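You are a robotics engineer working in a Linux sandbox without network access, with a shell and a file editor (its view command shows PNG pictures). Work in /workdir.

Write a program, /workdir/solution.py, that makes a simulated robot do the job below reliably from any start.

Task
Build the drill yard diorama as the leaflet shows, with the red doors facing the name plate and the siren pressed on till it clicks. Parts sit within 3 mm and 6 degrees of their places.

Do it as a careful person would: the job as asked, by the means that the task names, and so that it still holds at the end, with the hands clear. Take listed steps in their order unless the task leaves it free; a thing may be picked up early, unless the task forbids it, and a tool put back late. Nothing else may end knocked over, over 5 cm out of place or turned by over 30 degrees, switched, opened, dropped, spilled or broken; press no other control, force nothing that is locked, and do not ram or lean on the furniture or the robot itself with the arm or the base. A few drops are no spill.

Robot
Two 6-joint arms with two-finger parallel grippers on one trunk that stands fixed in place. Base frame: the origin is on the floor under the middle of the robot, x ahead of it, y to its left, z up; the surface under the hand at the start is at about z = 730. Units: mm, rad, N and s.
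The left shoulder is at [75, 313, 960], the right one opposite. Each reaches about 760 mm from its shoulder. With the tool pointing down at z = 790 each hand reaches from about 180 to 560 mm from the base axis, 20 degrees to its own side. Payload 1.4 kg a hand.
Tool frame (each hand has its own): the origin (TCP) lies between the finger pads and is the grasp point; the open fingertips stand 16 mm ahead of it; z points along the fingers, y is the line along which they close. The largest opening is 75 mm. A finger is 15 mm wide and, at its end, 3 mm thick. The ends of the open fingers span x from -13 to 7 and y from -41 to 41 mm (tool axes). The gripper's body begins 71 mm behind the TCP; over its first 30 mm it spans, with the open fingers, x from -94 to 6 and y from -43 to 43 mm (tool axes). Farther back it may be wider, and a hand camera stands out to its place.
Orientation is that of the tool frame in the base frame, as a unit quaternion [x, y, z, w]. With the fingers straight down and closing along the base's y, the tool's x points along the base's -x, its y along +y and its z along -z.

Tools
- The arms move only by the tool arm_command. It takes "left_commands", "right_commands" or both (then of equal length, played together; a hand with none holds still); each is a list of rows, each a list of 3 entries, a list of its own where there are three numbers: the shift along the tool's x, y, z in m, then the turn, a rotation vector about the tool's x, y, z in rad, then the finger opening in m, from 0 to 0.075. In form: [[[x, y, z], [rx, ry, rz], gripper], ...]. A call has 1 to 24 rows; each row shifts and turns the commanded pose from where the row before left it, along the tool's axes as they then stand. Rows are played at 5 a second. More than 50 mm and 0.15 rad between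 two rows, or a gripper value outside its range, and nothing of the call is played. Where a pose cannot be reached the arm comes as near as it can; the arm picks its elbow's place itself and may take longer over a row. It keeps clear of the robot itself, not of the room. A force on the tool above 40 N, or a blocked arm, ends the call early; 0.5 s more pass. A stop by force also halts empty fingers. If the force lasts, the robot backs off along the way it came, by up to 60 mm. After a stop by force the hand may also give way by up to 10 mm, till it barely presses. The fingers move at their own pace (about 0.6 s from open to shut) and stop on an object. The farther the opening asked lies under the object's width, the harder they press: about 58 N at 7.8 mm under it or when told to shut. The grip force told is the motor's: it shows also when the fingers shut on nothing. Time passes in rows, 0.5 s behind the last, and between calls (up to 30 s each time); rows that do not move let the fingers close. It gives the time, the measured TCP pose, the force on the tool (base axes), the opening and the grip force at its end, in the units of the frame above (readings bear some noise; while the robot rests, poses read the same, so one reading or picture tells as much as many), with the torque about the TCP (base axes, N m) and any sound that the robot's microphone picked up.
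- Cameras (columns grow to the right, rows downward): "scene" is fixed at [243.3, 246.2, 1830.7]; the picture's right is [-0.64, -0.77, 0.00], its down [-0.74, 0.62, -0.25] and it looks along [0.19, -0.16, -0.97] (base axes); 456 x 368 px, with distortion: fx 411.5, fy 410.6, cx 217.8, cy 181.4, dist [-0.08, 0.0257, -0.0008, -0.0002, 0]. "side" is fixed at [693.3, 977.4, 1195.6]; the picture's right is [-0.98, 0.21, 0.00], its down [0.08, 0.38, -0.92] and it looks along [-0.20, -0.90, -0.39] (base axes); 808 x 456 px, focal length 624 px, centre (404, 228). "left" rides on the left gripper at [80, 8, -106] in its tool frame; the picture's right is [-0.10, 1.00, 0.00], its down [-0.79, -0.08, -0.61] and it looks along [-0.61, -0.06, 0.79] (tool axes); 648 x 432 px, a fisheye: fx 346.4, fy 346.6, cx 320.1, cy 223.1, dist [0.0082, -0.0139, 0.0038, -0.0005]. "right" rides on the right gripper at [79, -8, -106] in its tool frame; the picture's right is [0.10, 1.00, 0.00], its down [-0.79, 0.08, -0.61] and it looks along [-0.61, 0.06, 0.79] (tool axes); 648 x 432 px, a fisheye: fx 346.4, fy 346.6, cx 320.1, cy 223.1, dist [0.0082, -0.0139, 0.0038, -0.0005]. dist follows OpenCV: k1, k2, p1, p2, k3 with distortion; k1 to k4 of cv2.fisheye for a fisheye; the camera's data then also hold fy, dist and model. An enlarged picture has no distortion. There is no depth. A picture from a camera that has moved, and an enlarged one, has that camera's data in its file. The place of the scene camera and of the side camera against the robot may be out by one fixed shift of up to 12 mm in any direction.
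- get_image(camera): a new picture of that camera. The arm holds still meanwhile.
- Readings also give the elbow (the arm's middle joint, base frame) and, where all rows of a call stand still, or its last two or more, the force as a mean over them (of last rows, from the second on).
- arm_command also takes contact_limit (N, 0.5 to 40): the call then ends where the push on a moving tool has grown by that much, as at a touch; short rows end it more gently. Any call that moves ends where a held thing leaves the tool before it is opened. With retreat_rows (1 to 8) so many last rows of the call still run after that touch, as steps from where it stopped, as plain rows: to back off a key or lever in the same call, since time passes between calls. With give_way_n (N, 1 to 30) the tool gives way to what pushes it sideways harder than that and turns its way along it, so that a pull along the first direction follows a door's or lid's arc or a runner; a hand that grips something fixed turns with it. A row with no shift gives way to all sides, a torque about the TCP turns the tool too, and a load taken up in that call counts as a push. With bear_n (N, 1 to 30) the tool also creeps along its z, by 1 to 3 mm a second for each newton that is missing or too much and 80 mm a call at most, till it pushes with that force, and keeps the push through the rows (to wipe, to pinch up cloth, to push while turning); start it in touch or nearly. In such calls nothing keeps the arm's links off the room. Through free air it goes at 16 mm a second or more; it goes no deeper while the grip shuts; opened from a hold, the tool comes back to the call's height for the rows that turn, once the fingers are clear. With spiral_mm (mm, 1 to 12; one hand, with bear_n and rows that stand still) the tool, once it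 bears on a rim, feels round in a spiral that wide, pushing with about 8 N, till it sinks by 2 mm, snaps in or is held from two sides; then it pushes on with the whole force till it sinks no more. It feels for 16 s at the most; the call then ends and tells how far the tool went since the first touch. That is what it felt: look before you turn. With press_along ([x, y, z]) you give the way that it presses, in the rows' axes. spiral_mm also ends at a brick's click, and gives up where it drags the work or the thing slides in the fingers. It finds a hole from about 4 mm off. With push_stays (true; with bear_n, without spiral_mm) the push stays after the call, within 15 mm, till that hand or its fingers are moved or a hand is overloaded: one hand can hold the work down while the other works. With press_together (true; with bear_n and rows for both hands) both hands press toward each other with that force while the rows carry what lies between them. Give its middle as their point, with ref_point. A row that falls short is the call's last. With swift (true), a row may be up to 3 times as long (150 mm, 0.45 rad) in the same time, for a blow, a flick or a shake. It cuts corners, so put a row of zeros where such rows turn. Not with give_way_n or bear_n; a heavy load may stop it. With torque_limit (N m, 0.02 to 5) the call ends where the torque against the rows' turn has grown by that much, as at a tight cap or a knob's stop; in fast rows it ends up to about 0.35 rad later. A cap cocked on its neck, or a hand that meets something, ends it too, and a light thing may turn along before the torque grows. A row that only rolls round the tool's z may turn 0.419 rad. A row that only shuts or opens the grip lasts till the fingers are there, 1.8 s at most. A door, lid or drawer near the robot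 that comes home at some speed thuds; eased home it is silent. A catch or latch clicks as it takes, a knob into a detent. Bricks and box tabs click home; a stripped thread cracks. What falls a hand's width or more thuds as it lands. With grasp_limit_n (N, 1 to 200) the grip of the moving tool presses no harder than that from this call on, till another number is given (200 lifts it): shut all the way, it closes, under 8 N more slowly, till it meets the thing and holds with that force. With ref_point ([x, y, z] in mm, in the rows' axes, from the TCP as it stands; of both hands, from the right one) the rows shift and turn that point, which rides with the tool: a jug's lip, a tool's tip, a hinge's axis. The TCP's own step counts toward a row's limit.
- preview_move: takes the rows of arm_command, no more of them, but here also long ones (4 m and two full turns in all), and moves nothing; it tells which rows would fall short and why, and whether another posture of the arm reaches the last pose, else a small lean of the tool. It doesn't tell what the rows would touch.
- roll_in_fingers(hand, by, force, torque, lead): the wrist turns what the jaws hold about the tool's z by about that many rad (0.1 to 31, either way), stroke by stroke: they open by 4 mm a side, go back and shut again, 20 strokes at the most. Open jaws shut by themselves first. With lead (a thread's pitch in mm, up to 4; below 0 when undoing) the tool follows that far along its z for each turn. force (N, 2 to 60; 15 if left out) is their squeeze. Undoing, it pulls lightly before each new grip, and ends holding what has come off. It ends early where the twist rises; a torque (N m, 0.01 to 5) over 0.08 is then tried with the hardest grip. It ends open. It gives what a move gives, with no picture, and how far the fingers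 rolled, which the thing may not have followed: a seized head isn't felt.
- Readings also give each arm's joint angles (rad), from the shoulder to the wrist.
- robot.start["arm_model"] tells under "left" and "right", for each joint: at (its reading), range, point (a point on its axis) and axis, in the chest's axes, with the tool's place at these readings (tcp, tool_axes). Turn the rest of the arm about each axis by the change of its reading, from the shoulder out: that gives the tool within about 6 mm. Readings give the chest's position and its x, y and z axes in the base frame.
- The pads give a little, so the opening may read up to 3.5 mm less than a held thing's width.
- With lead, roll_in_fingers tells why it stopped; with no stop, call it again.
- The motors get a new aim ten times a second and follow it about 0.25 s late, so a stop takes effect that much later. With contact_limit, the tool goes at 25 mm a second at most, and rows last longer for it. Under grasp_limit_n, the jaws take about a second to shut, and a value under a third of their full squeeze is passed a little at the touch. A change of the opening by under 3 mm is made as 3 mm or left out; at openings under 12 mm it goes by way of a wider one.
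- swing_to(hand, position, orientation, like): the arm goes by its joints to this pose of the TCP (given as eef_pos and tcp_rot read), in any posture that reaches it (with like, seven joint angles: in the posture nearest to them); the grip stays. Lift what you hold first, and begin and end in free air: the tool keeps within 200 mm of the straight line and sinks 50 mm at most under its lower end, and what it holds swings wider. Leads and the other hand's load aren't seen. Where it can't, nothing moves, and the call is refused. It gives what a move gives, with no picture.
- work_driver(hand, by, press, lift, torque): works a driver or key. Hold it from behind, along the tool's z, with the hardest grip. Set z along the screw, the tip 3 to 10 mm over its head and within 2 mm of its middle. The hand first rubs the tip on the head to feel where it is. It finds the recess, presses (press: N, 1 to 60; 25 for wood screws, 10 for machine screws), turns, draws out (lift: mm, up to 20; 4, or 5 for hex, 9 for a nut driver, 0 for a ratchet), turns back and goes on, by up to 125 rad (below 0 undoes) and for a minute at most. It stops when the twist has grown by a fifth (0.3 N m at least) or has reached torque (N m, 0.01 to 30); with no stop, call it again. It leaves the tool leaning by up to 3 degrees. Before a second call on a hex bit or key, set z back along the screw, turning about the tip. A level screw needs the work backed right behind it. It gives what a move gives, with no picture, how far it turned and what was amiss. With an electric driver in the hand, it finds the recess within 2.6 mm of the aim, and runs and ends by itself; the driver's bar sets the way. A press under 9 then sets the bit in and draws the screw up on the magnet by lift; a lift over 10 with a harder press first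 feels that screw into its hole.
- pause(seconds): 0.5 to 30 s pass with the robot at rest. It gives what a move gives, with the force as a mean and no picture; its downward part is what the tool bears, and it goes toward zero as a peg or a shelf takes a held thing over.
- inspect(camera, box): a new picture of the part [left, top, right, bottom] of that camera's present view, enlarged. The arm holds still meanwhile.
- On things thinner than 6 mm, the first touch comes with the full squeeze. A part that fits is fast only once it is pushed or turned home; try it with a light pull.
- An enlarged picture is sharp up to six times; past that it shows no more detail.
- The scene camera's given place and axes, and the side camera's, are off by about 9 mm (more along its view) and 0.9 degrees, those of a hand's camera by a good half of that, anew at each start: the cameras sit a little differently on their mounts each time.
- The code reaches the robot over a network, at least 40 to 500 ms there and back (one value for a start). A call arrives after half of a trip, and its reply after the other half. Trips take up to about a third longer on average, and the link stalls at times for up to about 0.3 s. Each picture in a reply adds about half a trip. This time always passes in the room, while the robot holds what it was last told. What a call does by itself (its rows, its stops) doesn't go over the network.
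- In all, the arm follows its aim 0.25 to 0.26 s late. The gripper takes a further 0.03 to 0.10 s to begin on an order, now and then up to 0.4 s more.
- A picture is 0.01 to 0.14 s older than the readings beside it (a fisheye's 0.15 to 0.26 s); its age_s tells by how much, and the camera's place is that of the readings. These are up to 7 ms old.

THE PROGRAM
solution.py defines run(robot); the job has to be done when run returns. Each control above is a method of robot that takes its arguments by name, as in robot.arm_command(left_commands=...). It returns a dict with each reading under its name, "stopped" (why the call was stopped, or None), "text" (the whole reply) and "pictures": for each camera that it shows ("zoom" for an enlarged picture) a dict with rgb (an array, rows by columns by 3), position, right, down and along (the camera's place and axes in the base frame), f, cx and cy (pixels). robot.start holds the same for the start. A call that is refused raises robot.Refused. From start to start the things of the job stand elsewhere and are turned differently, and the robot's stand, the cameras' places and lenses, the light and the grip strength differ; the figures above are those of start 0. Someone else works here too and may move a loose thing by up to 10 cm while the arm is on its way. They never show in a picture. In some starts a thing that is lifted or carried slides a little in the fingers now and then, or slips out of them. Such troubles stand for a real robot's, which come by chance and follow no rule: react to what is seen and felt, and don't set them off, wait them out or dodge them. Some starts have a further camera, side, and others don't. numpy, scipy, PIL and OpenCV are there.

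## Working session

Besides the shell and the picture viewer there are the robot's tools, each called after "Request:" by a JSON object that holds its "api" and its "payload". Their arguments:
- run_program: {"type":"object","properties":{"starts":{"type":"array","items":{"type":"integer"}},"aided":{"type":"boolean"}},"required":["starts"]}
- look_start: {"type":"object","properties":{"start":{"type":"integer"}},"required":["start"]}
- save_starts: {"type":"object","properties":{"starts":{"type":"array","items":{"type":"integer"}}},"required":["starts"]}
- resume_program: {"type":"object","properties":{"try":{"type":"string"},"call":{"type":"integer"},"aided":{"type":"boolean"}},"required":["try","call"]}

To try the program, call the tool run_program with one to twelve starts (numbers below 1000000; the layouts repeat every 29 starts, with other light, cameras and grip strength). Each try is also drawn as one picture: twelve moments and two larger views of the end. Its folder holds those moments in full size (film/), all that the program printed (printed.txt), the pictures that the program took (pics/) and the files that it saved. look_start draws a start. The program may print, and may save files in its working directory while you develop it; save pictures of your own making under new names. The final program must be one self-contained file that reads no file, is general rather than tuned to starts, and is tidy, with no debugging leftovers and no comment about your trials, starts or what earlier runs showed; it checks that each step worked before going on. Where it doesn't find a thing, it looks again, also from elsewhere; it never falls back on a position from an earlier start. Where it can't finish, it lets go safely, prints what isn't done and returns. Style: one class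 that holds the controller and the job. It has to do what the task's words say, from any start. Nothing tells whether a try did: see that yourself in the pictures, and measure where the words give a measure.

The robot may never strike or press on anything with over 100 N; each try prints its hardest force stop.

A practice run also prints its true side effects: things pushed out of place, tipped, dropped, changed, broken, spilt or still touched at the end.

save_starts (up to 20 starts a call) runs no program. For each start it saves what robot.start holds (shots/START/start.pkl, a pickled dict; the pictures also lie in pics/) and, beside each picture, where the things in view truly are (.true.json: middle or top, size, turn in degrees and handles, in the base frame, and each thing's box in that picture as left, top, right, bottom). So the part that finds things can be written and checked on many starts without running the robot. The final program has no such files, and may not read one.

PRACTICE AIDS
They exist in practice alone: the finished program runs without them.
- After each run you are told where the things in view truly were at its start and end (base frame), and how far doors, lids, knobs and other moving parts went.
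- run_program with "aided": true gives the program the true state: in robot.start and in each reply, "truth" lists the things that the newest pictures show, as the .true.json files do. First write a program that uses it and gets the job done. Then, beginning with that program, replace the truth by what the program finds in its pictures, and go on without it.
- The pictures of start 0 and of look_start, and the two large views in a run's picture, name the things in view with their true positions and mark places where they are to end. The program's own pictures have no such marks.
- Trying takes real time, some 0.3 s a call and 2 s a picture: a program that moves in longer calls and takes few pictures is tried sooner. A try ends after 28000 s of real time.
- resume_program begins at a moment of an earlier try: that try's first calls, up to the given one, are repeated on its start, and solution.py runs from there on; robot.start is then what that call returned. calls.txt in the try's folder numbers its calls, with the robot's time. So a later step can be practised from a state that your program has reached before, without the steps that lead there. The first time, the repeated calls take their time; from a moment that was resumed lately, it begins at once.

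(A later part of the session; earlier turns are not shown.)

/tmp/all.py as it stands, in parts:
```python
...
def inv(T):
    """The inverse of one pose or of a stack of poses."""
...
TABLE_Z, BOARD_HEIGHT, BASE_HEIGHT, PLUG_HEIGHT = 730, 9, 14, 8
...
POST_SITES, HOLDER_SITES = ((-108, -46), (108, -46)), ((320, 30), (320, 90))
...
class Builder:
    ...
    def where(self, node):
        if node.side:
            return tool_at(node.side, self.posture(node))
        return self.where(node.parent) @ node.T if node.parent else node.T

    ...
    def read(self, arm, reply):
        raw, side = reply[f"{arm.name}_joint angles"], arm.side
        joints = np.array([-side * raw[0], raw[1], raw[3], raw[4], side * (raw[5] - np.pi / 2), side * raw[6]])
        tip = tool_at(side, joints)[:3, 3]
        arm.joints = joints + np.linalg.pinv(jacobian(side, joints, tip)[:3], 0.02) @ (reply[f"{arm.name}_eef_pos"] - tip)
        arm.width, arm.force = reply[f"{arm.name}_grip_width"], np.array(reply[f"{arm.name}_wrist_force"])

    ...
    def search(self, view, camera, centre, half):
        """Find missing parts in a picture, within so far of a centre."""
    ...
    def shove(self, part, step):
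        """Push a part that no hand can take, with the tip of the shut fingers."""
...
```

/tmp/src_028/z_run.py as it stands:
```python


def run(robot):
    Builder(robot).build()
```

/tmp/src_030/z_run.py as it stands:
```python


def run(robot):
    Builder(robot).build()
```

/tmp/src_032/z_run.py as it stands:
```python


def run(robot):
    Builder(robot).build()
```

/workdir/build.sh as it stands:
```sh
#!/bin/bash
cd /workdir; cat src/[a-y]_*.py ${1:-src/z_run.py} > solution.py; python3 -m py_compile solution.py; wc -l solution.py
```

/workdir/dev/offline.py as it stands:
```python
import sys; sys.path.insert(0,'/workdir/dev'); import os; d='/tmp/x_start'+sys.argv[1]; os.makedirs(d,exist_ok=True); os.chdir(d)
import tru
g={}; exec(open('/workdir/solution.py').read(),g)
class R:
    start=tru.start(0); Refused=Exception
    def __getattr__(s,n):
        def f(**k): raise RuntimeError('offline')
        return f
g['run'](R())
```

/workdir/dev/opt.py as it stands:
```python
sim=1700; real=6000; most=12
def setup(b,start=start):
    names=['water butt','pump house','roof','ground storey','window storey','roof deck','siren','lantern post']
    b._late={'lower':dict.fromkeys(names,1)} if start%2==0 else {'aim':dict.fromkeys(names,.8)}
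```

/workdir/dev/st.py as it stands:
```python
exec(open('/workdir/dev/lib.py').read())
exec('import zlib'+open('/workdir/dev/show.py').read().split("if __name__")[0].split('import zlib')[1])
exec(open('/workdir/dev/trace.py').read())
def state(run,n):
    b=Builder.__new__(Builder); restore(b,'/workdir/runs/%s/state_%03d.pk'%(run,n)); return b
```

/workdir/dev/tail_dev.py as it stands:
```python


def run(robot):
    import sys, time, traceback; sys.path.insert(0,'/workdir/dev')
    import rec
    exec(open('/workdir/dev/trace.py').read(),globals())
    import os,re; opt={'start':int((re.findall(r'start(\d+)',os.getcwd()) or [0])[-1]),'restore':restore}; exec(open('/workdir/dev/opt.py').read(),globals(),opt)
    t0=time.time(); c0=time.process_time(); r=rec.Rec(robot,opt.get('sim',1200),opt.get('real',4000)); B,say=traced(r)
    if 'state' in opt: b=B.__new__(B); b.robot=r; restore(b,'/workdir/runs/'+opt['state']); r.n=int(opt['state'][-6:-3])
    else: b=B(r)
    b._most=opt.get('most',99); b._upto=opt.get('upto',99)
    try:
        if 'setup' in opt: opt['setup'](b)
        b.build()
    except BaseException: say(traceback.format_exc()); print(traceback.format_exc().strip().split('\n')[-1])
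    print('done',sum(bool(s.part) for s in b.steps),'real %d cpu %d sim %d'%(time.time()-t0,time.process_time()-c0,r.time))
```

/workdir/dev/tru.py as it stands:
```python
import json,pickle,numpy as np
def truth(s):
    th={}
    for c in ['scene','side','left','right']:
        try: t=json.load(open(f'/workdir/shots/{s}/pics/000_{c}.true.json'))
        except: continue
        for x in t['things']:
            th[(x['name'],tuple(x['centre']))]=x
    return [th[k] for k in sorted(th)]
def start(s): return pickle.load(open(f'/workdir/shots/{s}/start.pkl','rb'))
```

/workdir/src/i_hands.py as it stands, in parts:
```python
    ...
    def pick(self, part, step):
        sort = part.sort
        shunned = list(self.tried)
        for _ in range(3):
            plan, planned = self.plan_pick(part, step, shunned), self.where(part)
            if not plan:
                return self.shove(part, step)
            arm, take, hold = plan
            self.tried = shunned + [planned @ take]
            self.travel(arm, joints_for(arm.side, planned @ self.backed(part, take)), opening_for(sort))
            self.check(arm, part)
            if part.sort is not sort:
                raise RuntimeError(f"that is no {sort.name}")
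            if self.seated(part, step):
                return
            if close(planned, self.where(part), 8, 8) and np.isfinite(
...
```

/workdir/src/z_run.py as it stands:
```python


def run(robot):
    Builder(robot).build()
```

View /tmp/s.png

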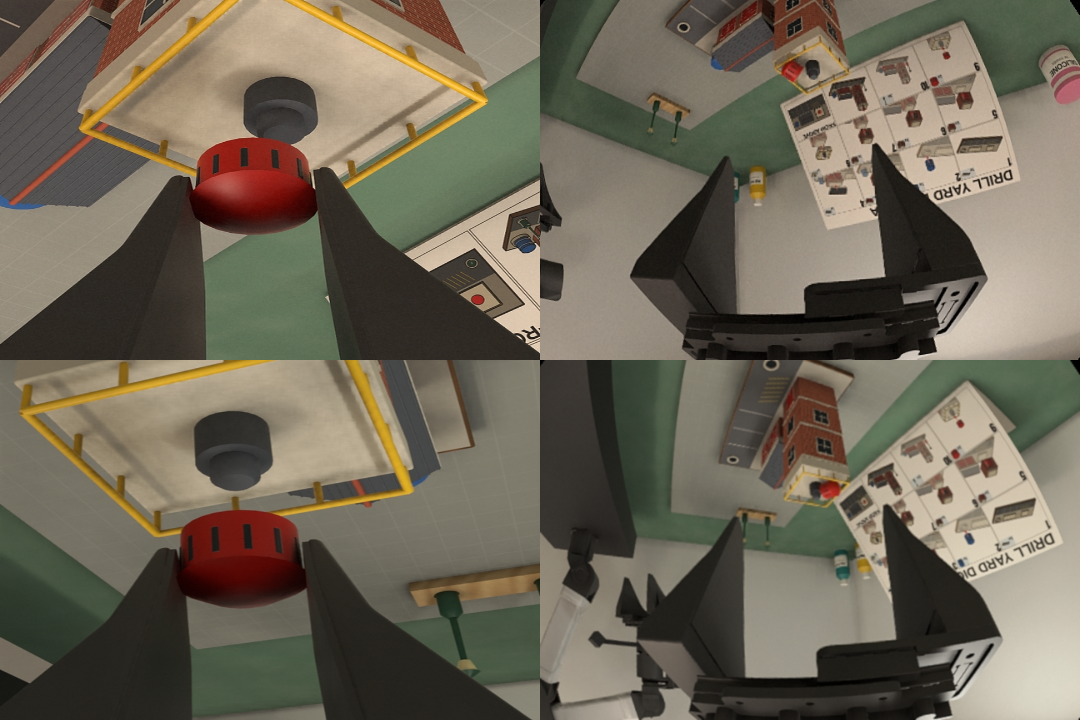

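```bash
cd /workdir; cat > dev/t50.py <<'E'
import glob,re,collections
C=collections.Counter(); runs=0; withs=0; out=[]
for f in sorted(glob.glob('runs/*/trace.txt')):
    L=open(f).read().split('\n'); runs+=1; k=0
    for i,l in enumerate(L):
        if '!!' in l and 'left the tool' in l and 'test' not in l:
            prev=[x[9:].strip() for x in L[max(i-8,0):i] if not re.match(r'(F |lose|see|miss)',x[9:].strip())]
            part=next((x[9:].strip()[5:] for x in L[i-3:i][::-1] if x[9:].strip().startswith('lose')),'-')
            ph=prev[-1].split()[0] if prev else '?'
            ph={'grip':'lift' if 'grip 0' in prev[-1] else 'grip?','->':'travel' if part!='-' else 'closing','load':'nudge'}.get(ph,ph)
            C[ph]+=1; k+=1; out.append((ph,part[:6],re.search(r'row (\d+)',l).group(1)))
    withs+=k>0
print(runs,withs,dict(C))
for ph in C: print(ph,[p+':'+r for q,p,r in out if q==ph])
E
python3 dev/t50.py
```

```text
92 27 {'closing': 5, 'travel': 21, 'lift': 8, 'lower': 2, 'reconsider': 1}
closing ['-:2', '-:2', '-:2', '-:1', '-:1']
travel ['lanter:11', 'water :13', 'pump h:19', 'pump h:6', 'pump h:6', 'roof d:6', 'lanter:24', 'lanter:17', 'roof d:5', 'water :7', 'window:6', 'pump h:5', 'pump h:5', 'pump h:5', 'roof:21', 'water :1', 'roof:8', 'window:7', 'lanter:6', 'siren:1', 'roof d:4']
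lift ['roof:4', 'water :4', 'lanter:4', 'roof:4', 'water :4', 'pump h:4', 'roof:4', 'roof d:4']
lower ['roof:1', 'roof:5']
reconsider ['-:1']
```

```bash
cd /workdir; awk '/TEST LATE aim roof/{f=1} f' runs/033_start243/trace.txt | grep -v "withdraw\|  F \|plan_p\|miss \|see \|lose\|pick roof" | cut -c1-120 | head -50; tail -3 runs/033_start243/trace.txt | cut -c1-120
```

```text
151   272   TEST LATE aim roof
152   273   grip 63.6 -> 63.6
152   273   !! RuntimeError('test: late')
153   275  seek roof
155   278   found ('roof', [319, -31, 744], -0.88)
155   278   shove roof roof
155   278    plan_shove roof roof
155   278      -> left [346.8 -47.4 743.8] [-0.9  0.5  0. ] 40 tilt 0 to [284.8 -10.6 743.8]
160   301   !! RuntimeError('the roof is not where it was')
161   302   grip 35 -> 34.9
162   304  seek roof
164   306   found ('roof', [319, -27, 753], -0.84)
164   306     -> left at [325.9 -30.6 764.7] pinch [-32.    0.    6.5] tilt 24 askew
166   314   found ('roof', [321, -31, 744], -0.87)
166   314   !! RuntimeError('the roof is not where it was')
167   318     -> right at [314.1 -30.6 755.5] pinch [32.  -0.   6.5] tilt 16 askew
174   340   grip 0 -> 30.1
174   340   !! RuntimeError('the fingers have not met the roof')
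175   341   grip 50.1 -> 50.1
176   343     -> right at [314.1 -32.  755.6] pinch [32.  -0.   6.5] tilt 16 askew
183   358   grip 0 -> 29.5
183   358   !! RuntimeError('the fingers have not met the roof')
184   359   grip 49.5 -> 49.6
185   361     -> right at [315.4 -32.  755.7] pinch [32.  -0.   6.5] tilt 16 askew
191   375   grip 0 -> 29.8
191   375   !! RuntimeError('the fingers have not met the roof')
192   376   grip 49.8 -> 49.8
193   378     -> right at [314.9 -31.5 755.7] pinch [32.  -0.   6.5] tilt 16 askew
198   391   !! RuntimeError('the right arm was stopped: stopped in row 1 (right hand): the held thing left the tool; the
199   392   grip 49.1 -> 49.0
200   394     -> right at [315.6 -32.  755.7] pinch [-32.    0.    6.5] tilt 10 askew
203   405     -> right at [318.3 -32.4 758.5] pinch [-32.   0.   5.] tilt 30 
206   418   !! RuntimeError('the roof is not where it was')
207   420  seek roof
209   424   found ('roof', [344, -34, 795], 0.04)
209   424     -> right at [330.2 -33.8 794.7] pinch [0. 0. 5.] tilt 20 
214   438   found ('roof', [326, -34, 754], -0.57)
214   438   !! RuntimeError('the fingers do not get round the roof')
215   443     -> left at [315.5 -33.7 761.4] pinch [ 0.  -0.   6.5] tilt 29 askew
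222   464   grip 0 -> 19.9
222   464   !! RuntimeError('the fingers have not met the roof')
223   466   grip 39.9 -> 39.9
222   464  withdraw left
223   466   grip 39.9 -> 39.9
224   468  withdraw right
```

```bash
cd /workdir/dev;  python3 show.py 033_start243 155 160 166 171 cols=2 w=560 2>&1 | tail -1
```

```text
IndexError: list index out of range
```

View /tmp/s.png

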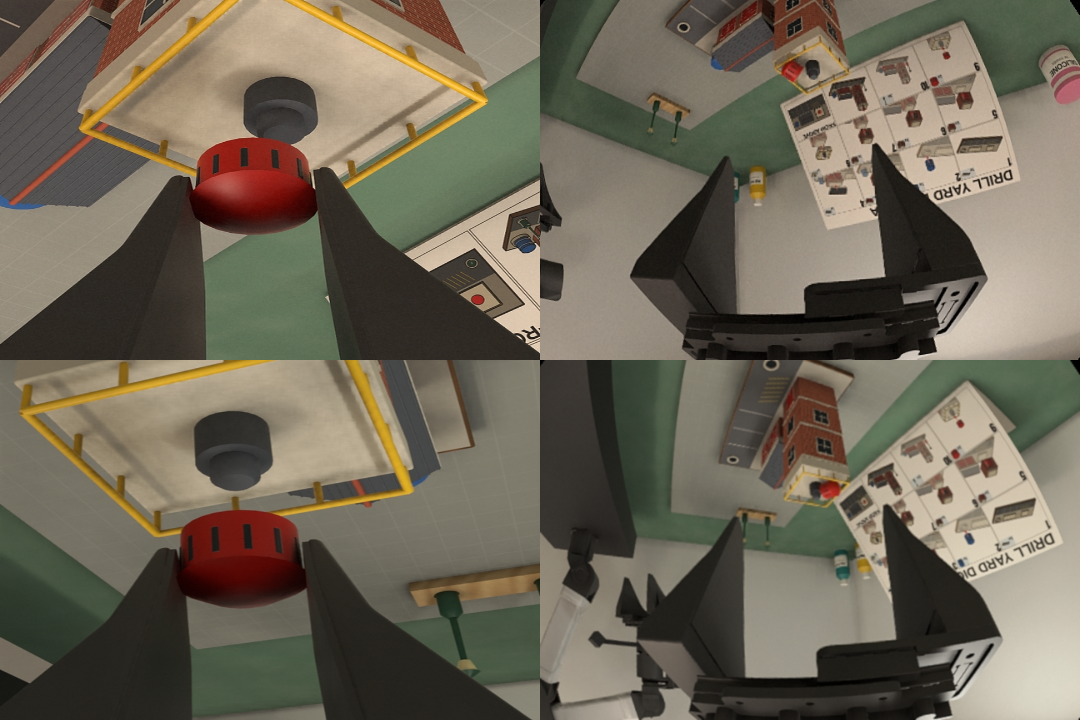

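```bash
cd /workdir/dev; awk '$1>=155 && $1<=174 && /see/{printf "%s ",$1}' ../runs/033_start243/trace.txt; python3 show.py 033_start243 155 $(awk '$1>155 && $1<=174 && /see/{print $1}' ../runs/033_start243/trace.txt | sed -n '1p;4p;6p') cols=2 w=500 2>&1 | tail -1
```

```text
155 160 162 164 166 170 172 
```

View /tmp/s.png

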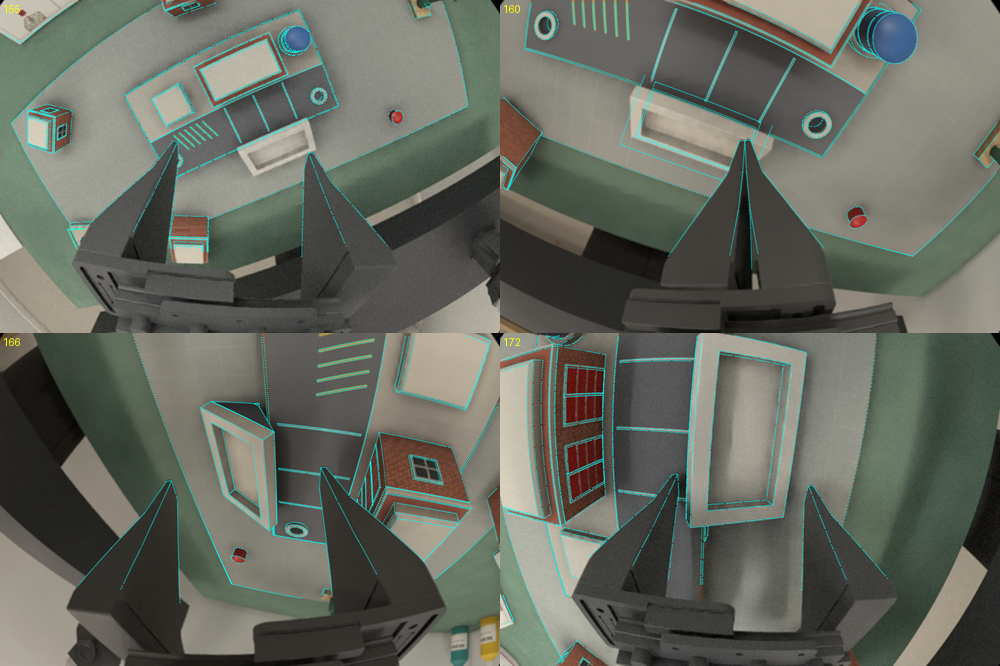

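```bash
cd /workdir; awk '/TEST LATE lower lantern/{f=1} f' runs/033_start242/trace.txt | grep -v "withdraw\|  F \|plan_p\|miss \|pick lant" | sed 's/NO [a-km-z][a-z ]* [0-9./]* [0-9.]*mm [0-9.]*d;*//g' | cut -c1-125 | head -24;  cd dev; python3 show.py 033_start242 $(awk '/TEST LATE lower lantern/{f=1} f && /see (left|right)/{print $1}' ../runs/033_start242/trace.txt | sed -n '1p;2p;3p;4p') cols=2 w=500 2>&1 | tail -1
```

```text
302   649   TEST LATE lower lantern post
303   653   grip 18.9 -> 18.9
303   653   lose lantern post
303   653   !! RuntimeError('test: late')
304   655   grip 38.9 -> 39.0
305   657  seek lantern post
309   672   see left base 0.48/250 1.7mm 0.2d;  
309   672   found ('lantern post', [374, 169, 785], 0.98)
309   672    misfit [ 0.5 -1.9 -2.5] 9.8d
309   672     -> left at [366.5 164.4 737.5] pinch [-0. -0. 24.] tilt 5 
311   677   lose lantern post
311   677   see left base 0.41/254 1.1mm 0.2d; NO lanter 0.12/75 2.8mm 5.3d
311   677   lose lantern post
311   677   !! RuntimeError('the lantern post is not where it was')
312   682  seek lantern post
314   684   see left base 0.50/248 2.6mm 0.3d;   
314   684   overview
322   691    see scene base 0.51/247 0.0mm 0.0d; board 0.65/239 0.3mm 0.0d;   
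322   691    found ('lantern post', [379, 163, 798], 0.99)
322   691    misfit [ 6.3 -1.  10.4] 7.7d
322   691     -> left at [372.2 165.2 750.3] pinch [ 0.  0. 24.] tilt 42 
325   705   see left base 0.57/250 1.9mm 0.4d; lanter 0.34/169 10.1mm 13.9d
325   705     misfit [0.9 3.7 3.1] 20.4d
325   705   shove lantern post lantern post
```

View /tmp/s.png

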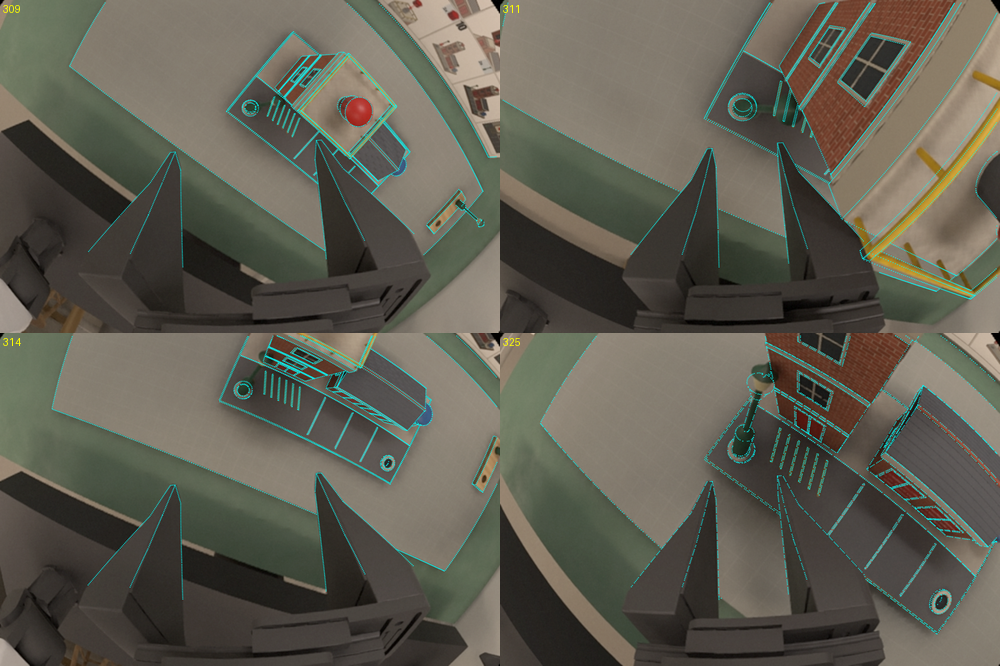

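```bash
cd /workdir; python3 - <<'E'
import sys; sys.path.insert(0,'/workdir/dev'); from ed import *
sub('i_hands','''        shunned = list(self.tried)
        for _ in range(3):
''','''        shunned = list(self.tried)
        if len(shunned) > 2 and self.where(part)[2, 2] < 0.9:  # it lies awkwardly, and may lie better elsewhere
            self.tried = []
            return self.shove(part, step)
        for _ in range(3):
''')
E
cp dev/opt.py dev/opt_late.py; echo 'sim=1900; real=7000; most=14' > dev/opt.py; ./build.sh dev/tail_dev.py; timeout 500 python3 dev/offline.py 150 | uniq -c | tail -3; rm -rf /tmp/src_034; cp -r src /tmp/src_034
```

```text
2059 solution.py
     15 Setback: offline
      1 rec.Cap: setbacks
      1 done 0 real 0 cpu 0 sim 0
```

Request:
{"api": "run_program", "payload": {"starts": [263,265,268,272,276,277,278,285,286,287,288,267]}}

```text
start 263: the program ran to its end; ended at 447 s after 338 calls; force stops 0; side effects: none; picture: runs/034_start263/film.png
truly, at the start (base frame, mm): tower ground storey middle [308.0, 311.0, 768.0], turned 69.0 degrees; tower window storey middle [590.0, 145.0, 765.0], turned -38.0 degrees; tower window storey middle [480.0, 456.0, 768.0], turned -14.0 degrees; tower roof deck middle [371.0, 424.0, 754.0], turned -84.0 degrees; model pump house middle [537.0, -135.0, 767.0], turned -95.0 degrees; pump house roof middle [417.0, -112.0, 752.0], turned -90.0 degrees; model water butt middle [290.0, -238.0, 758.0], turned 36.0 degrees; model lantern post middle [442.0, -217.0, 787.0], turned -90.0 degrees; model lantern post middle [502.0, -217.0, 787.0], turned -90.0 degrees; model siren middle [286.0, -8.0, 748.0], turned -131.0 degrees; diorama base middle [412.0, 103.0,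 750.0], turned -90.0 degrees; diorama project board middle [412.0, 103.0, 739.0], turned -90.0 degrees
truly, at the end (base frame, mm): tower ground storey middle [436.0, 175.0, 782.0], turned -90.0 degrees; tower window storey middle [437.0, 175.0, 832.0], turned -90.0 degrees; tower window storey middle [437.0, 176.0, 882.0], turned -90.0 degrees; tower roof deck middle [437.0, 176.0, 918.0], turned -90.0 degrees; model pump house middle [438.0, 75.0, 781.0], turned -90.0 degrees; pump house roof middle [438.0, 76.0, 814.0], turned -90.0 degrees; model water butt middle [446.0, -1.0, 772.0], turned 155.0 degrees; model lantern post middle [366.0, 211.0, 792.0], turned -44.0 degrees; model lantern post middle [366.0, -5.0, 792.0], turned 150.0 degrees; model siren middle [437.0, 176.0, 936.0], turned -40.0 degrees; diorama base middle [412.0, 103.0, 750.0], turned -90.0 degrees
Setback: the roof deck is not where it was
The diorama is built.
done 10 real 1109 cpu 75 sim 446

start 265: the program ran to its end; ended at 609 s after 423 calls; force stops 0; side effects: none; picture: runs/034_start265/film.png
truly, at the start (base frame, mm): tower ground storey middle [343.0, 222.0, 768.0], turned -92.0 degrees; tower window storey middle [639.0, 161.0, 765.0], turned -114.0 degrees; tower window storey middle [609.0, 420.0, 768.0], turned 111.0 degrees; tower roof deck middle [380.0, 459.0, 754.0], turned 61.0 degrees; model pump house middle [482.0, -301.0, 763.0], turned 6.0 degrees; pump house roof middle [413.0, -99.0, 752.0], turned 58.0 degrees; model water butt middle [348.0, -208.0, 758.0], turned 165.0 degrees; model lantern post middle [492.0, -217.0, 787.0], turned -90.0 degrees; model lantern post middle [552.0, -217.0, 787.0], turned -90.0 degrees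; model siren middle [285.0, -104.0, 740.0], turned -89.0 degrees; diorama base middle [462.0, 103.0, 750.0], turned -90.0 degrees; diorama project board middle [462.0, 103.0, 739.0], turned -90.0 degrees
truly, at the end (base frame, mm): tower ground storey middle [486.0, 175.0, 782.0], turned -90.0 degrees; tower window storey middle [487.0, 175.0, 832.0], turned 180.0 degrees; tower window storey middle [487.0, 175.0, 882.0], turned 89.0 degrees; tower roof deck middle [487.0, 176.0, 918.0], turned -91.0 degrees; model pump house middle [488.0, 75.0, 781.0], turned -90.0 degrees; pump house roof middle [489.0, 76.0, 814.0], turned 90.0 degrees; model water butt middle [496.0, -1.0, 772.0], turned 91.0 degrees; model lantern post middle [416.0, 211.0, 792.0], turned -89.0 degrees; model lantern post middle [416.0, -5.0, 792.0], turned -66.0 degrees; model siren middle [487.0, 176.0, 936.0], turned 132.0 degrees
The diorama is built.
done 10 real 1503 cpu 154 sim 609

start 268: the program ran to its end; ended at 625 s after 388 calls; force stops 0; side effects: none; picture: runs/034_start268/film.png
truly, at the start (base frame, mm): tower ground storey middle [387.0, 217.0, 768.0], turned 147.0 degrees; tower window storey middle [501.0, 391.0, 768.0], turned 156.0 degrees; tower window storey middle [601.0, 401.0, 768.0], turned 40.0 degrees; tower roof deck middle [409.0, 331.0, 754.0], turned 75.0 degrees; model pump house middle [659.0, -2.0, 767.0], turned -168.0 degrees; pump house roof middle [370.0, -27.0, 752.0], turned 173.0 degrees; model water butt middle [456.0, -316.0, 758.0], turned -107.0 degrees; model lantern post middle [542.0, -267.0, 787.0], turned -90.0 degrees; model lantern post middle [602.0, -267.0, 787.0], turned -90.0 degrees; model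 siren middle [403.0, -142.0, 748.0], turned -13.0 degrees; diorama base middle [512.0, 53.0, 750.0], turned -90.0 degrees; diorama project board middle [512.0, 53.0, 739.0], turned -90.0 degrees
truly, at the end (base frame, mm): tower ground storey middle [536.0, 125.0, 782.0], turned -90.0 degrees; tower window storey middle [536.0, 125.0, 832.0], turned -180.0 degrees; tower window storey middle [536.0, 124.0, 882.0], turned 0.0 degrees; tower roof deck middle [535.0, 124.0, 918.0], turned 90.0 degrees; model pump house middle [538.0, 25.0, 781.0], turned -90.0 degrees; pump house roof middle [538.0, 25.0, 814.0], turned -90.0 degrees; model water butt middle [546.0, -51.0, 772.0], turned -121.0 degrees; model lantern post middle [466.0, 161.0, 792.0], turned -91.0 degrees; model lantern post middle [466.0, -55.0, 792.0], turned -89.0 degrees; model siren middle [535.0, 124.0, 936.0], turned -134.0 degrees
Setback: the left arm was stopped: stopped in row 8 (left hand): the held thing left the t
Setback: the right arm was stopped: stopped in row 9 (right hand): the held thing left the
The diorama is built.
done 10 real 1453 cpu 150 sim 624

start 272: the program ran to its end; ended at 636 s after 426 calls; force stops 0; side effects: none; picture: runs/034_start272/film.png
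truly, at the start (base frame, mm): tower ground storey middle [242.0, 156.0, 766.0], turned -119.0 degrees; tower window storey middle [508.0, 272.0, 768.0], turned 49.0 degrees; tower window storey middle [567.0, -9.0, 768.0], turned -9.0 degrees; tower roof deck middle [310.0, 356.0, 754.0], turned -18.0 degrees; model pump house middle [587.0, -306.0, 765.0], turned 6.0 degrees; pump house roof middle [426.0, -213.0, 752.0], turned -90.0 degrees; model water butt middle [337.0, -312.0, 758.0], turned 149.0 degrees; model lantern post middle [442.0, -317.0, 787.0], turned -90.0 degrees; model lantern post middle [502.0, -317.0, 787.0], turned -90.0 degrees; model siren middle [292.0, -211.0, 748.0], turned -23.0 degrees; diorama base middle [412.0, 3.0, 750.0], turned -90.0 degrees; diorama project board middle [412.0, 3.0, 739.0], turned -90.0 degrees
truly, at the end (base frame, mm): tower ground storey middle [436.0, 75.0, 782.0], turned -90.0 degrees; tower window storey middle [436.0, 75.0, 882.0], turned 90.0 degrees; tower window storey middle [436.0, 75.0, 832.0], turned 0.0 degrees; tower roof deck middle [436.0, 75.0, 918.0], turned 0.0 degrees; model pump house middle [438.0, -25.0, 781.0], turned -90.0 degrees; pump house roof middle [438.0, -25.0, 814.0], turned -90.0 degrees; model water butt middle [446.0, -101.0, 772.0], turned 91.0 degrees; model lantern post middle [366.0, 111.0, 792.0], turned -129.0 degrees; model lantern post middle [366.0, -105.0, 792.0], turned 150.0 degrees; model siren middle [436.0, 75.0, 936.0], turned -21.0 degrees; diorama base middle [412.0, 3.0, 750.0], turned -90.0 degrees; diorama project board middle [412.0, 3.0, 739.0], turned -90.0 degrees
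Setback: the right arm was stopped: stopped in row 6 (right hand): the held thing left the
Setback: the storey is not where it was
Setback: the window storey is not between the fingers
The diorama is built.
done 10 real 1473 cpu 113 sim 636

start 276: the program ran to its end; ended at 517 s after 328 calls; force stops 0; side effects: none; picture: runs/034_start276/film.png
truly, at the start (base frame, mm): tower ground storey middle [288.0, 118.0, 768.0], turned 63.0 degrees; tower window storey middle [507.0, 377.0, 768.0], turned 148.0 degrees; tower window storey middle [563.0, 216.0, 768.0], turned -140.0 degrees; tower roof deck middle [293.0, 284.0, 754.0], turned 59.0 degrees; model pump house middle [600.0, -294.0, 764.0], turned -160.0 degrees; pump house roof middle [434.0, -207.0, 752.0], turned 9.0 degrees; model water butt middle [340.0, -393.0, 749.0], turned 52.0 degrees; model lantern post middle [442.0, -317.0, 787.0], turned -90.0 degrees; model lantern post middle [502.0, -317.0, 787.0], turned -90.0 degrees; model siren middle [317.0, -190.0, 748.0], turned 140.0 degrees; diorama base middle [412.0, 3.0, 750.0], turned -90.0 degrees; diorama project board middle [412.0, 3.0, 739.0], turned -90.0 degrees
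truly, at the end (base frame, mm): tower ground storey middle [436.0, 75.0, 782.0], turned -90.0 degrees; tower window storey middle [436.0, 74.0, 882.0], turned -180.0 degrees; tower window storey middle [436.0, 75.0, 832.0], turned -180.0 degrees; tower roof deck middle [436.0, 74.0, 918.0], turned 1.0 degrees; model pump house middle [438.0, -25.0, 781.0], turned -90.0 degrees; pump house roof middle [438.0, -25.0, 814.0], turned 90.0 degrees; model water butt middle [446.0, -101.0, 772.0], turned -99.0 degrees; model lantern post middle [366.0, 111.0, 792.0], turned -135.0 degrees; model lantern post middle [366.0, -105.0, 792.0], turned -48.0 degrees; model siren middle [436.0, 74.0, 936.0], turned -139.0 degrees; diorama base middle [412.0, 3.0, 750.0], turned -90.0 degrees; diorama project board middle [412.0, 3.0, 739.0], turned -90.0 degrees
The diorama is built.
done 10 real 1192 cpu 74 sim 517

start 277: the program ran to its end; ended at 430 s after 317 calls; force stops 0; side effects: none; picture: runs/034_start277/film.png
truly, at the start (base frame, mm): tower ground storey middle [377.0, 287.0, 768.0], turned 77.0 degrees; tower window storey middle [562.0, 351.0, 768.0], turned -78.0 degrees; tower window storey middle [465.0, 324.0, 768.0], turned 73.0 degrees; tower roof deck middle [369.0, 426.0, 754.0], turned 11.0 degrees; model pump house middle [550.0, 154.0, 767.0], turned -23.0 degrees; pump house roof middle [386.0, -136.0, 752.0], turned -123.0 degrees; model water butt middle [360.0, -294.0, 749.0], turned 59.0 degrees; model lantern post middle [442.0, -217.0, 787.0], turned -90.0 degrees; model lantern post middle [502.0, -217.0, 787.0], turned -90.0 degrees; model siren middle [257.0, -146.0, 748.0], turned 130.0 degrees; diorama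 base middle [412.0, 103.0, 750.0], turned -90.0 degrees; diorama project board middle [412.0, 103.0, 739.0], turned -90.0 degrees; diorama leaflet middle [733.0, 206.0, 863.0], turned -92.0 degrees
truly, at the end (base frame, mm): tower ground storey middle [436.0, 175.0, 782.0], turned -90.0 degrees; tower window storey middle [437.0, 175.0, 882.0], turned -90.0 degrees; tower window storey middle [436.0, 175.0, 832.0], turned 89.0 degrees; tower roof deck middle [436.0, 175.0, 918.0], turned 0.0 degrees; model pump house middle [438.0, 75.0, 781.0], turned -90.0 degrees; pump house roof middle [438.0, 74.0, 814.0], turned 90.0 degrees; model water butt middle [446.0, -1.0, 772.0], turned 95.0 degrees; model lantern post middle [366.0, 211.0, 792.0], turned -103.0 degrees; model lantern post middle [366.0, -5.0, 792.0], turned 134.0 degrees; model siren middle [436.0, 175.0, 936.0], turned 130.0 degrees; diorama base middle [412.0, 103.0, 750.0], turned -90.0 degrees
The diorama is built.
done 10 real 1050 cpu 70 sim 430

start 278: the program ran to its end; ended at 560 s after 327 calls; force stops 0; side effects: none; picture: runs/034_start278/film.png
truly, at the start (base frame, mm): tower ground storey middle [289.0, 266.0, 766.0], turned 55.0 degrees; tower window storey middle [619.0, 105.0, 768.0], turned 26.0 degrees; tower window storey middle [532.0, 306.0, 768.0], turned 75.0 degrees; tower roof deck middle [298.0, 54.0, 754.0], turned 99.0 degrees; model pump house middle [631.0, -201.0, 766.0], turned 113.0 degrees; pump house roof middle [469.0, -183.0, 752.0], turned -90.0 degrees; model water butt middle [359.0, -233.0, 758.0], turned 126.0 degrees; model lantern post middle [492.0, -267.0, 787.0], turned -90.0 degrees; model lantern post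 middle [552.0, -267.0, 787.0], turned -90.0 degrees; model siren middle [352.0, -168.0, 748.0], turned 26.0 degrees; diorama base middle [462.0, 53.0, 750.0], turned -90.0 degrees; diorama project board middle [462.0, 53.0, 739.0], turned -90.0 degrees
truly, at the end (base frame, mm): tower ground storey middle [486.0, 125.0, 782.0], turned -90.0 degrees; tower window storey middle [486.0, 124.0, 832.0], turned 90.0 degrees; tower window storey middle [486.0, 124.0, 882.0], turned 90.0 degrees; tower roof deck middle [485.0, 124.0, 918.0], turned 180.0 degrees; model pump house middle [488.0, 25.0, 781.0], turned -91.0 degrees; pump house roof middle [488.0, 25.0, 814.0], turned -91.0 degrees; model water butt middle [496.0, -51.0, 772.0], turned 49.0 degrees; model lantern post middle [416.0, 161.0, 792.0], turned -105.0 degrees; model lantern post middle [416.0, -55.0, 792.0], turned -61.0 degrees; model siren middle [485.0, 124.0, 936.0], turned -19.0 degrees
The diorama is built.
done 10 real 1293 cpu 88 sim 559

start 285: the program ran to its end; ended at 499 s after 357 calls; force stops 0; side effects: none; picture: runs/034_start285/film.png
truly, at the start (base frame, mm): tower ground storey middle [289.0, 97.0, 768.0], turned -63.0 degrees; tower window storey middle [552.0, 274.0, 768.0], turned -70.0 degrees; tower window storey middle [493.0, 451.0, 765.0], turned 30.0 degrees; tower roof deck middle [288.0, 279.0, 754.0], turned 178.0 degrees; model pump house middle [544.0, -100.0, 767.0], turned -84.0 degrees; pump house roof middle [297.0, -131.0, 752.0], turned 12.0 degrees; model water butt middle [311.0, -218.0, 758.0], turned -176.0 degrees; model lantern post middle [442.0, -267.0, 787.0], turned -90.0 degrees; model lantern post middle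 [502.0, -267.0, 787.0], turned -90.0 degrees; model siren middle [286.0, -28.0, 748.0], turned -55.0 degrees; diorama base middle [412.0, 53.0, 750.0], turned -90.0 degrees; diorama project board middle [412.0, 53.0, 739.0], turned -90.0 degrees
truly, at the end (base frame, mm): tower ground storey middle [436.0, 125.0, 782.0], turned -90.0 degrees; tower window storey middle [436.0, 125.0, 832.0], turned -90.0 degrees; tower window storey middle [436.0, 125.0, 882.0], turned -90.0 degrees; tower roof deck middle [437.0, 125.0, 918.0], turned -91.0 degrees; model pump house middle [438.0, 25.0, 781.0], turned -90.0 degrees; pump house roof middle [439.0, 26.0, 814.0], turned 90.0 degrees; model water butt middle [446.0, -51.0, 772.0], turned 169.0 degrees; model lantern post middle [366.0, 161.0, 792.0], turned -30.0 degrees; model lantern post middle [366.0, -55.0, 792.0], turned 135.0 degrees; model siren middle [437.0, 125.0, 936.0], turned 144.0 degrees; diorama base middle [412.0, 53.0, 750.0], turned -90.0 degrees
Setback: the siren is not where it was
The diorama is built.
done 10 real 1192 cpu 94 sim 499

start 286: the program ran to its end; ended at 474 s after 340 calls; force stops 0; side effects: none; picture: runs/034_start286/film.png
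truly, at the start (base frame, mm): tower ground storey middle [333.0, 312.0, 768.0], turned 25.0 degrees; tower window storey middle [634.0, 278.0, 766.0], turned -125.0 degrees; tower window storey middle [473.0, 303.0, 768.0], turned 151.0 degrees; tower roof deck middle [355.0, 471.0, 754.0], turned 63.0 degrees; model pump house middle [440.0, -296.0, 764.0], turned -158.0 degrees; pump house roof middle [464.0, -95.0, 752.0], turned 84.0 degrees; model water butt middle [399.0, -160.0, 758.0], turned 85.0 degrees; model lantern post middle [492.0, -217.0, 787.0], turned -90.0 degrees; model lantern post middle [552.0, -217.0, 787.0], turned -90.0 degrees; model siren middle [349.0, -103.0, 748.0], turned 115.0 degrees; diorama base middle [462.0, 103.0, 750.0], turned -90.0 degrees; diorama project board middle [462.0, 103.0, 739.0], turned -90.0 degrees
truly, at the end (base frame, mm): tower ground storey middle [486.0, 175.0, 782.0], turned -90.0 degrees; tower window storey middle [486.0, 175.0, 882.0], turned -90.0 degrees; tower window storey middle [486.0, 175.0, 832.0], turned -1.0 degrees; tower roof deck middle [486.0, 175.0, 918.0], turned 90.0 degrees; model pump house middle [488.0, 75.0, 781.0], turned -90.0 degrees; pump house roof middle [488.0, 75.0, 814.0], turned 90.0 degrees; model water butt middle [496.0, -1.0, 772.0], turned 9.0 degrees; model lantern post middle [416.0, 211.0, 792.0], turned -87.0 degrees; model lantern post middle [416.0, -5.0, 792.0], turned 134.0 degrees; model siren middle [486.0, 175.0, 936.0], turned 40.0 degrees
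Setback: the lantern post is not where it was
The diorama is built.
done 10 real 1161 cpu 82 sim 473

start 287: the program ran to its end; ended at 453 s after 326 calls; force stops 0; side effects: none; picture: runs/034_start287/film.png
truly, at the start (base frame, mm): tower ground storey middle [289.0, 288.0, 766.0], turned -93.0 degrees; tower window storey middle [540.0, 507.0, 765.0], turned -150.0 degrees; tower window storey middle [580.0, 103.0, 768.0], turned 18.0 degrees; tower roof deck middle [386.0, 447.0, 754.0], turned 76.0 degrees; model pump house middle [630.0, -166.0, 766.0], turned -113.0 degrees; pump house roof middle [459.0, -134.0, 752.0], turned 151.0 degrees; model water butt middle [308.0, -200.0, 758.0], turned 179.0 degrees; model lantern post middle [492.0, -217.0, 787.0], turned -90.0 degrees; model lantern post middle [552.0, -217.0, 787.0], turned -90.0 degrees; model siren middle [310.0, -64.0, 748.0], turned 34.0 degrees; diorama base middle [462.0, 103.0, 750.0], turned -90.0 degrees; diorama project board middle [462.0, 103.0, 739.0], turned -90.0 degrees
truly, at the end (base frame, mm): tower ground storey middle [486.0, 175.0, 782.0], turned -90.0 degrees; tower window storey middle [485.0, 175.0, 882.0], turned -180.0 degrees; tower window storey middle [486.0, 175.0, 832.0], turned 0.0 degrees; tower roof deck middle [485.0, 175.0, 918.0], turned 90.0 degrees; model pump house middle [488.0, 75.0, 781.0], turned -90.0 degrees; pump house roof middle [489.0, 75.0, 814.0], turned 90.0 degrees; model water butt middle [496.0, -1.0, 772.0], turned -29.0 degrees; model lantern post middle [416.0, 211.0, 792.0], turned -91.0 degrees; model lantern post middle [416.0, -4.0, 792.0], turned -63.0 degrees; model siren middle [485.0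, 175.0, 936.0], turned -57.0 degrees
The diorama is built.
done 10 real 1127 cpu 74 sim 453

start 288: the program ran to its end; ended at 506 s after 337 calls; force stops 0; side effects: none; picture: runs/034_start288/film.png
truly, at the start (base frame, mm): tower ground storey middle [385.0, 306.0, 768.0], turned -18.0 degrees; tower window storey middle [528.0, 325.0, 768.0], turned 130.0 degrees; tower window storey middle [440.0, 439.0, 768.0], turned 3.0 degrees; tower roof deck middle [295.0, 388.0, 754.0], turned 149.0 degrees; model pump house middle [566.0, -297.0, 764.0], turned 73.0 degrees; pump house roof middle [261.0, -139.0, 752.0], turned -147.0 degrees; model water butt middle [355.0, -156.0, 758.0], turned -70.0 degrees; model lantern post middle [442.0, -217.0, 787.0], turned -90.0 degrees; model lantern post middle [502.0, -217.0, 787.0], turned -90.0 degrees; model siren middle [343.0, -53.0, 748.0], turned 68.0 degrees; diorama base middle [412.0, 103.0, 750.0], turned -90.0 degrees; diorama project board middle [412.0, 103.0, 739.0], turned -90.0 degrees; diorama leaflet middle [750.0, 132.0, 863.0], turned -84.0 degrees
truly, at the end (base frame, mm): tower ground storey middle [436.0, 175.0, 782.0], turned -90.0 degrees; tower window storey middle [436.0, 174.0, 832.0], turned 0.0 degrees; tower window storey middle [436.0, 174.0, 882.0], turned 90.0 degrees; tower roof deck middle [437.0, 174.0, 918.0], turned -90.0 degrees; model pump house middle [438.0, 75.0, 781.0], turned -90.0 degrees; pump house roof middle [438.0, 76.0, 814.0], turned -90.0 degrees; model water butt middle [446.0, -1.0, 772.0], turned 48.0 degrees; model lantern post middle [366.0, 211.0, 792.0], turned -118.0 degrees; model lantern post middle [366.0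, -5.0, 792.0], turned -59.0 degrees; model siren middle [437.0, 174.0, 936.0], turned -21.0 degrees; diorama base middle [412.0, 103.0, 750.0], turned -90.0 degrees
Setback: the lantern post is not where it was
The diorama is built.
done 10 real 1162 cpu 88 sim 505

start 267: the program ran to its end; ended at 548 s after 380 calls; force stops 0; side effects: none; picture: runs/034_start267/film.png
truly, at the start (base frame, mm): tower ground storey middle [287.0, 235.0, 766.0], turned 18.0 degrees; tower window storey middle [605.0, 243.0, 768.0], turned -156.0 degrees; tower window storey middle [562.0, 397.0, 768.0], turned -32.0 degrees; tower roof deck middle [350.0, 355.0, 754.0], turned 27.0 degrees; model pump house middle [619.0, 138.0, 767.0], turned 62.0 degrees; pump house roof middle [475.0, -97.0, 752.0], turned -80.0 degrees; model water butt middle [395.0, -274.0, 758.0], turned 42.0 degrees; model lantern post middle [492.0, -217.0, 787.0], turned -90.0 degrees; model lantern post middle [552.0, -217.0, 787.0], turned -90.0 degrees; model siren middle [366.0, -129.0, 748.0], turned 28.0 degrees; diorama base middle [462.0, 103.0, 750.0], turned -90.0 degrees; diorama project board middle [462.0, 103.0, 739.0], turned -90.0 degrees
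truly, at the end (base frame, mm): tower ground storey middle [486.0, 175.0, 782.0], turned -90.0 degrees; tower window storey middle [486.0, 175.0, 832.0], turned 90.0 degrees; tower window storey middle [486.0, 175.0, 882.0], turned 0.0 degrees; tower roof deck middle [487.0, 174.0, 918.0], turned 90.0 degrees; model pump house middle [488.0, 75.0, 781.0], turned -90.0 degrees; pump house roof middle [489.0, 76.0, 814.0], turned -90.0 degrees; model water butt middle [496.0, -1.0, 772.0], turned -78.0 degrees; model lantern post middle [416.0, 211.0, 792.0], turned -90.0 degrees; model lantern post middle [416.0, -5.0, 792.0], turned 149.0 degrees; model siren middle [487.0, 174.0, 936.0], turned 60.0 degrees
The diorama is built.
done 10 real 1320 cpu 92 sim 548
```

```bash
cd /workdir; ./build.sh; cp solution.py dev/good_034.py; for r in 263 272 285 286 288; do echo == $r; grep -B5 '!!.*not' runs/034_start$r/trace.txt | grep -v "withdraw\|  F \|plan_p\|miss \|SEATED\|pick " | sed 's/base [0-9./]* [0-9.]*mm [0-9.]*d;*//; s/board [0-9./]* [0-9.]*mm [0-9.]*d;*//' | cut -c1-125; done; for r in runs/034_*; do echo -n "${r: -3}:$(grep -c ' lower ' $r/trace.txt)/$(grep -c 'release.*board' $r/trace.txt)/$(grep -c ' press ' $r/trace.txt) "; done
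```

```text
2047 solution.py
== 263
177   242     -> left at [361.  429.4 730.7] pinch [0. 0. 9.] tilt 0 
179   247   lose roof deck
179   247   found ('roof deck', [305, 433, 746], 1.0)
179   247   see left   NO roof d 0.11/235 2.4mm 6.5d; NO window 0.68/51 0.0mm 0.0d; roof d 0.73/235 0.4mm 0.1d
179   247   !! RuntimeError('the roof deck is not where it was')
== 272
133   211     -> left at [246.2 151.7 735. ] pinch [ 0. -0. 26.] tilt 19 
136   220   lose ground storey
136   220   found ('storey', [204, 146, 759], 1.0)
136   220   see left  NO ground 0.01/215 3.9mm 5.0d; storey 0.58/213 0.3mm 0.2d
136   220   !! RuntimeError('the storey is not where it was')
--
179   298     -> right at [563.5 -18.  731.2] pinch [ 0.  0. 26.] tilt 38 
182   307   see right  window 0.63/237 1.3mm 0.9d
184   310   lose window storey
184   310   lose window storey
184   310   see right  NO  NO window 0.03/239 0.8mm 2.3d; NO roof 0.04/222 0.3mm 0.1d; NO window 0.09/190 1.3mm 0.2d; NO grou
184   310   !! RuntimeError('the window storey is not between the fingers')
== 285
215   290     -> left at [282.3 -29.3 733.2] pinch [ 0.  0. 11.] tilt 7 
218   298   lose siren
218   298   found ('siren', [303, 35, 742], 1.0)
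218   298   see left  NO siren 0.01/88 6.3mm 3.3d; NO water  0.26/59 0.2mm 0.0d; siren 0.62/92 0.0mm 1.5d
218   298   reconsider left siren
219   298   !! RuntimeError('the siren is not where it was')
== 286
232   330   shove lantern post lantern post
232   330    plan_shove lantern post lantern post
232   330      -> right [ 534.8 -234.4  790.7] [-0.8  0.6  0. ] 40 tilt 20 to [ 499.9 -210.8  790.7]
235   342    see right  NO lanter 0.61/143 10.7mm 3.5d
235   342    lose lantern post
235   342   !! RuntimeError('the lantern post is not where it was')
== 288
252   377   shove lantern post lantern post
252   377    plan_shove lantern post lantern post
252   377      -> right [ 502.6 -213.9  783.2] [-0.5  0.9  0. ] 40 tilt 20 to [ 480.9 -177.7  783.2]
255   389    see right  NO lanter 0.60/141 11.3mm 1.8d; NO ground 0.36/58 0.1mm 0.0d
255   389    lose lantern post
255   389   !! RuntimeError('the lantern post is not where it was')
263:11/0/1 265:15/3/1 267:14/1/1 268:12/1/1 272:14/1/1 276:10/0/1 277:10/0/1 278:11/1/1 285:12/1/1 286:11/0/1 287:11/0/1 288:11/1/1 
```

```bash
cd /workdir; for r in 286 288; do grep "lanter" runs/034_start$r/trace.txt | grep -o "^ *[0-9]* \|found.*\|\(NO \)*lanter [0-9./]* [0-9.]*mm [0-9.]*d" | tr '\n' ' ' | sed "s/('[a-km-z][^)]*) //g" | cut -c1-700; echo; done; awk '$1>=182 && $1<=190' runs/034_start272/trace.txt | grep -v withdraw | cut -c1-170; cd dev; python3 - <<'E'
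exec(open('/workdir/dev/st.py').read())
for run,n in (('034_start286',232),('034_start288',252)):
    b=state(run,n)
    for p in b.parts[-2:]: print(inv(b.where(b.board))[:3]@b.where(p)[:,3], b.where(p)[:3,2], np.sqrt(np.diag(b.doubt)[p.slot]))
print(HOLDER_SITES,BOARD_HEIGHT)
E
python3 show.py 034_start272 182 184 cols=2 w=500
```

```text
 12  found ('lantern post', [552, -213, 785], 1.0) ('lantern post', [552, -209, 796], 1.0)  14  lanter 0.31/26 2.0mm 0.1d lanter 0.33/60 2.6mm 0.7d  23  lanter 0.49/30 2.4mm 0.6d  56  NO lanter 0.68/35 0.1mm 0.9d  61  NO lanter 0.12/50 0.3mm 0.4d  85  NO lanter 0.57/18 0.4mm 0.1d 232  232  232  232  235  NO lanter 0.61/143 10.7mm 3.5d 235  235  237  239  found ('lantern post', [472, -231, 781], 1.0) 239  239  241  lanter 0.59/197 3.7mm 3.7d 243  lanter 0.59/208 1.7mm 2.2d 301  lanter 0.55/203 4.0mm 5.8d 301  301  301  304  lanter 0.56/92 1.6mm 1.4d 306  lanter 0.35/227 0.9mm 0.5d 330  lanter 0.39/113 2.9mm 2.2d 330  335  lanter 0.65/230 2.3mm 0.9d 335  336  lanter 0.65/241 2.8mm 0.7d 336  

 12  found ('lantern post', [505, -204, 785], 1.0) ('lantern post', [506, -201, 798], 1.0)  57  lanter 0.57/95 2.1mm 3.6d lanter 0.28/123 2.2mm 2.0d  78  NO lanter 0.71/18 0.1mm 0.1d 251  NO lanter 0.53/27 0.0mm 0.1d 252  252  252  252  255  NO lanter 0.60/141 11.3mm 1.8d 255  255  257  259  found ('lantern post', [442, -214, 778], 1.0) 259  259  264  lanter 0.64/186 3.1mm 2.7d 266  lanter 0.56/179 2.7mm 1.2d 294  lanter 0.49/193 3.9mm 0.5d 294  294  294  298  lanter 0.63/90 1.1mm 0.8d 300  lanter 0.48/230 0.8mm 0.4d 327  lanter 0.41/94 1.4mm 3.2d 327  332  lanter 0.65/239 2.6mm 0.2d 332  333  lanter 0.67/237 2.6mm 0.4d 333  

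182   307   see right base 0.45/230 2.9mm 0.4d; window 0.63/237 1.3mm 0.9d
184   310   lose window storey
184   310   lose window storey
184   310   see right base 0.47/185 6.9mm 1.1d; NO board 0.01/23 0.1mm 0.0d; NO window 0.03/239 0.8mm 2.3d; NO roof 0.04/222 0.3mm 0.1d; NO window 0.09/190 1.3mm 0.2d; NO
184   310   !! RuntimeError('the window storey is not between the fingers')
185   314  seek storey
189   325   see left base 0.48/252 1.8mm 0.2d; board 0.67/175 1.7mm 0.3d
189   325   found ('storey', [508, 264, 761], 1.0)
189   325  seek storey
[320.66  90.95   8.1 ] [0.01 0.   1.  ] [0.17 0.18 0.15 0.   0.   0.04]
[320.45  90.84  17.21] [0.01 0.01 1.  ] [0.16 0.17 0.17 0.   0.   0.03]
[319.94  90.19   8.21] [ 0.01 -0.    1.  ] [0.22 0.17 0.21 0.   0.   0.02]
[319.91  90.28  15.54] [0.01 0.01 1.  ] [0.2  0.15 0.25 0.   0.   0.03]
((320, 30), (320, 90)) 9
```

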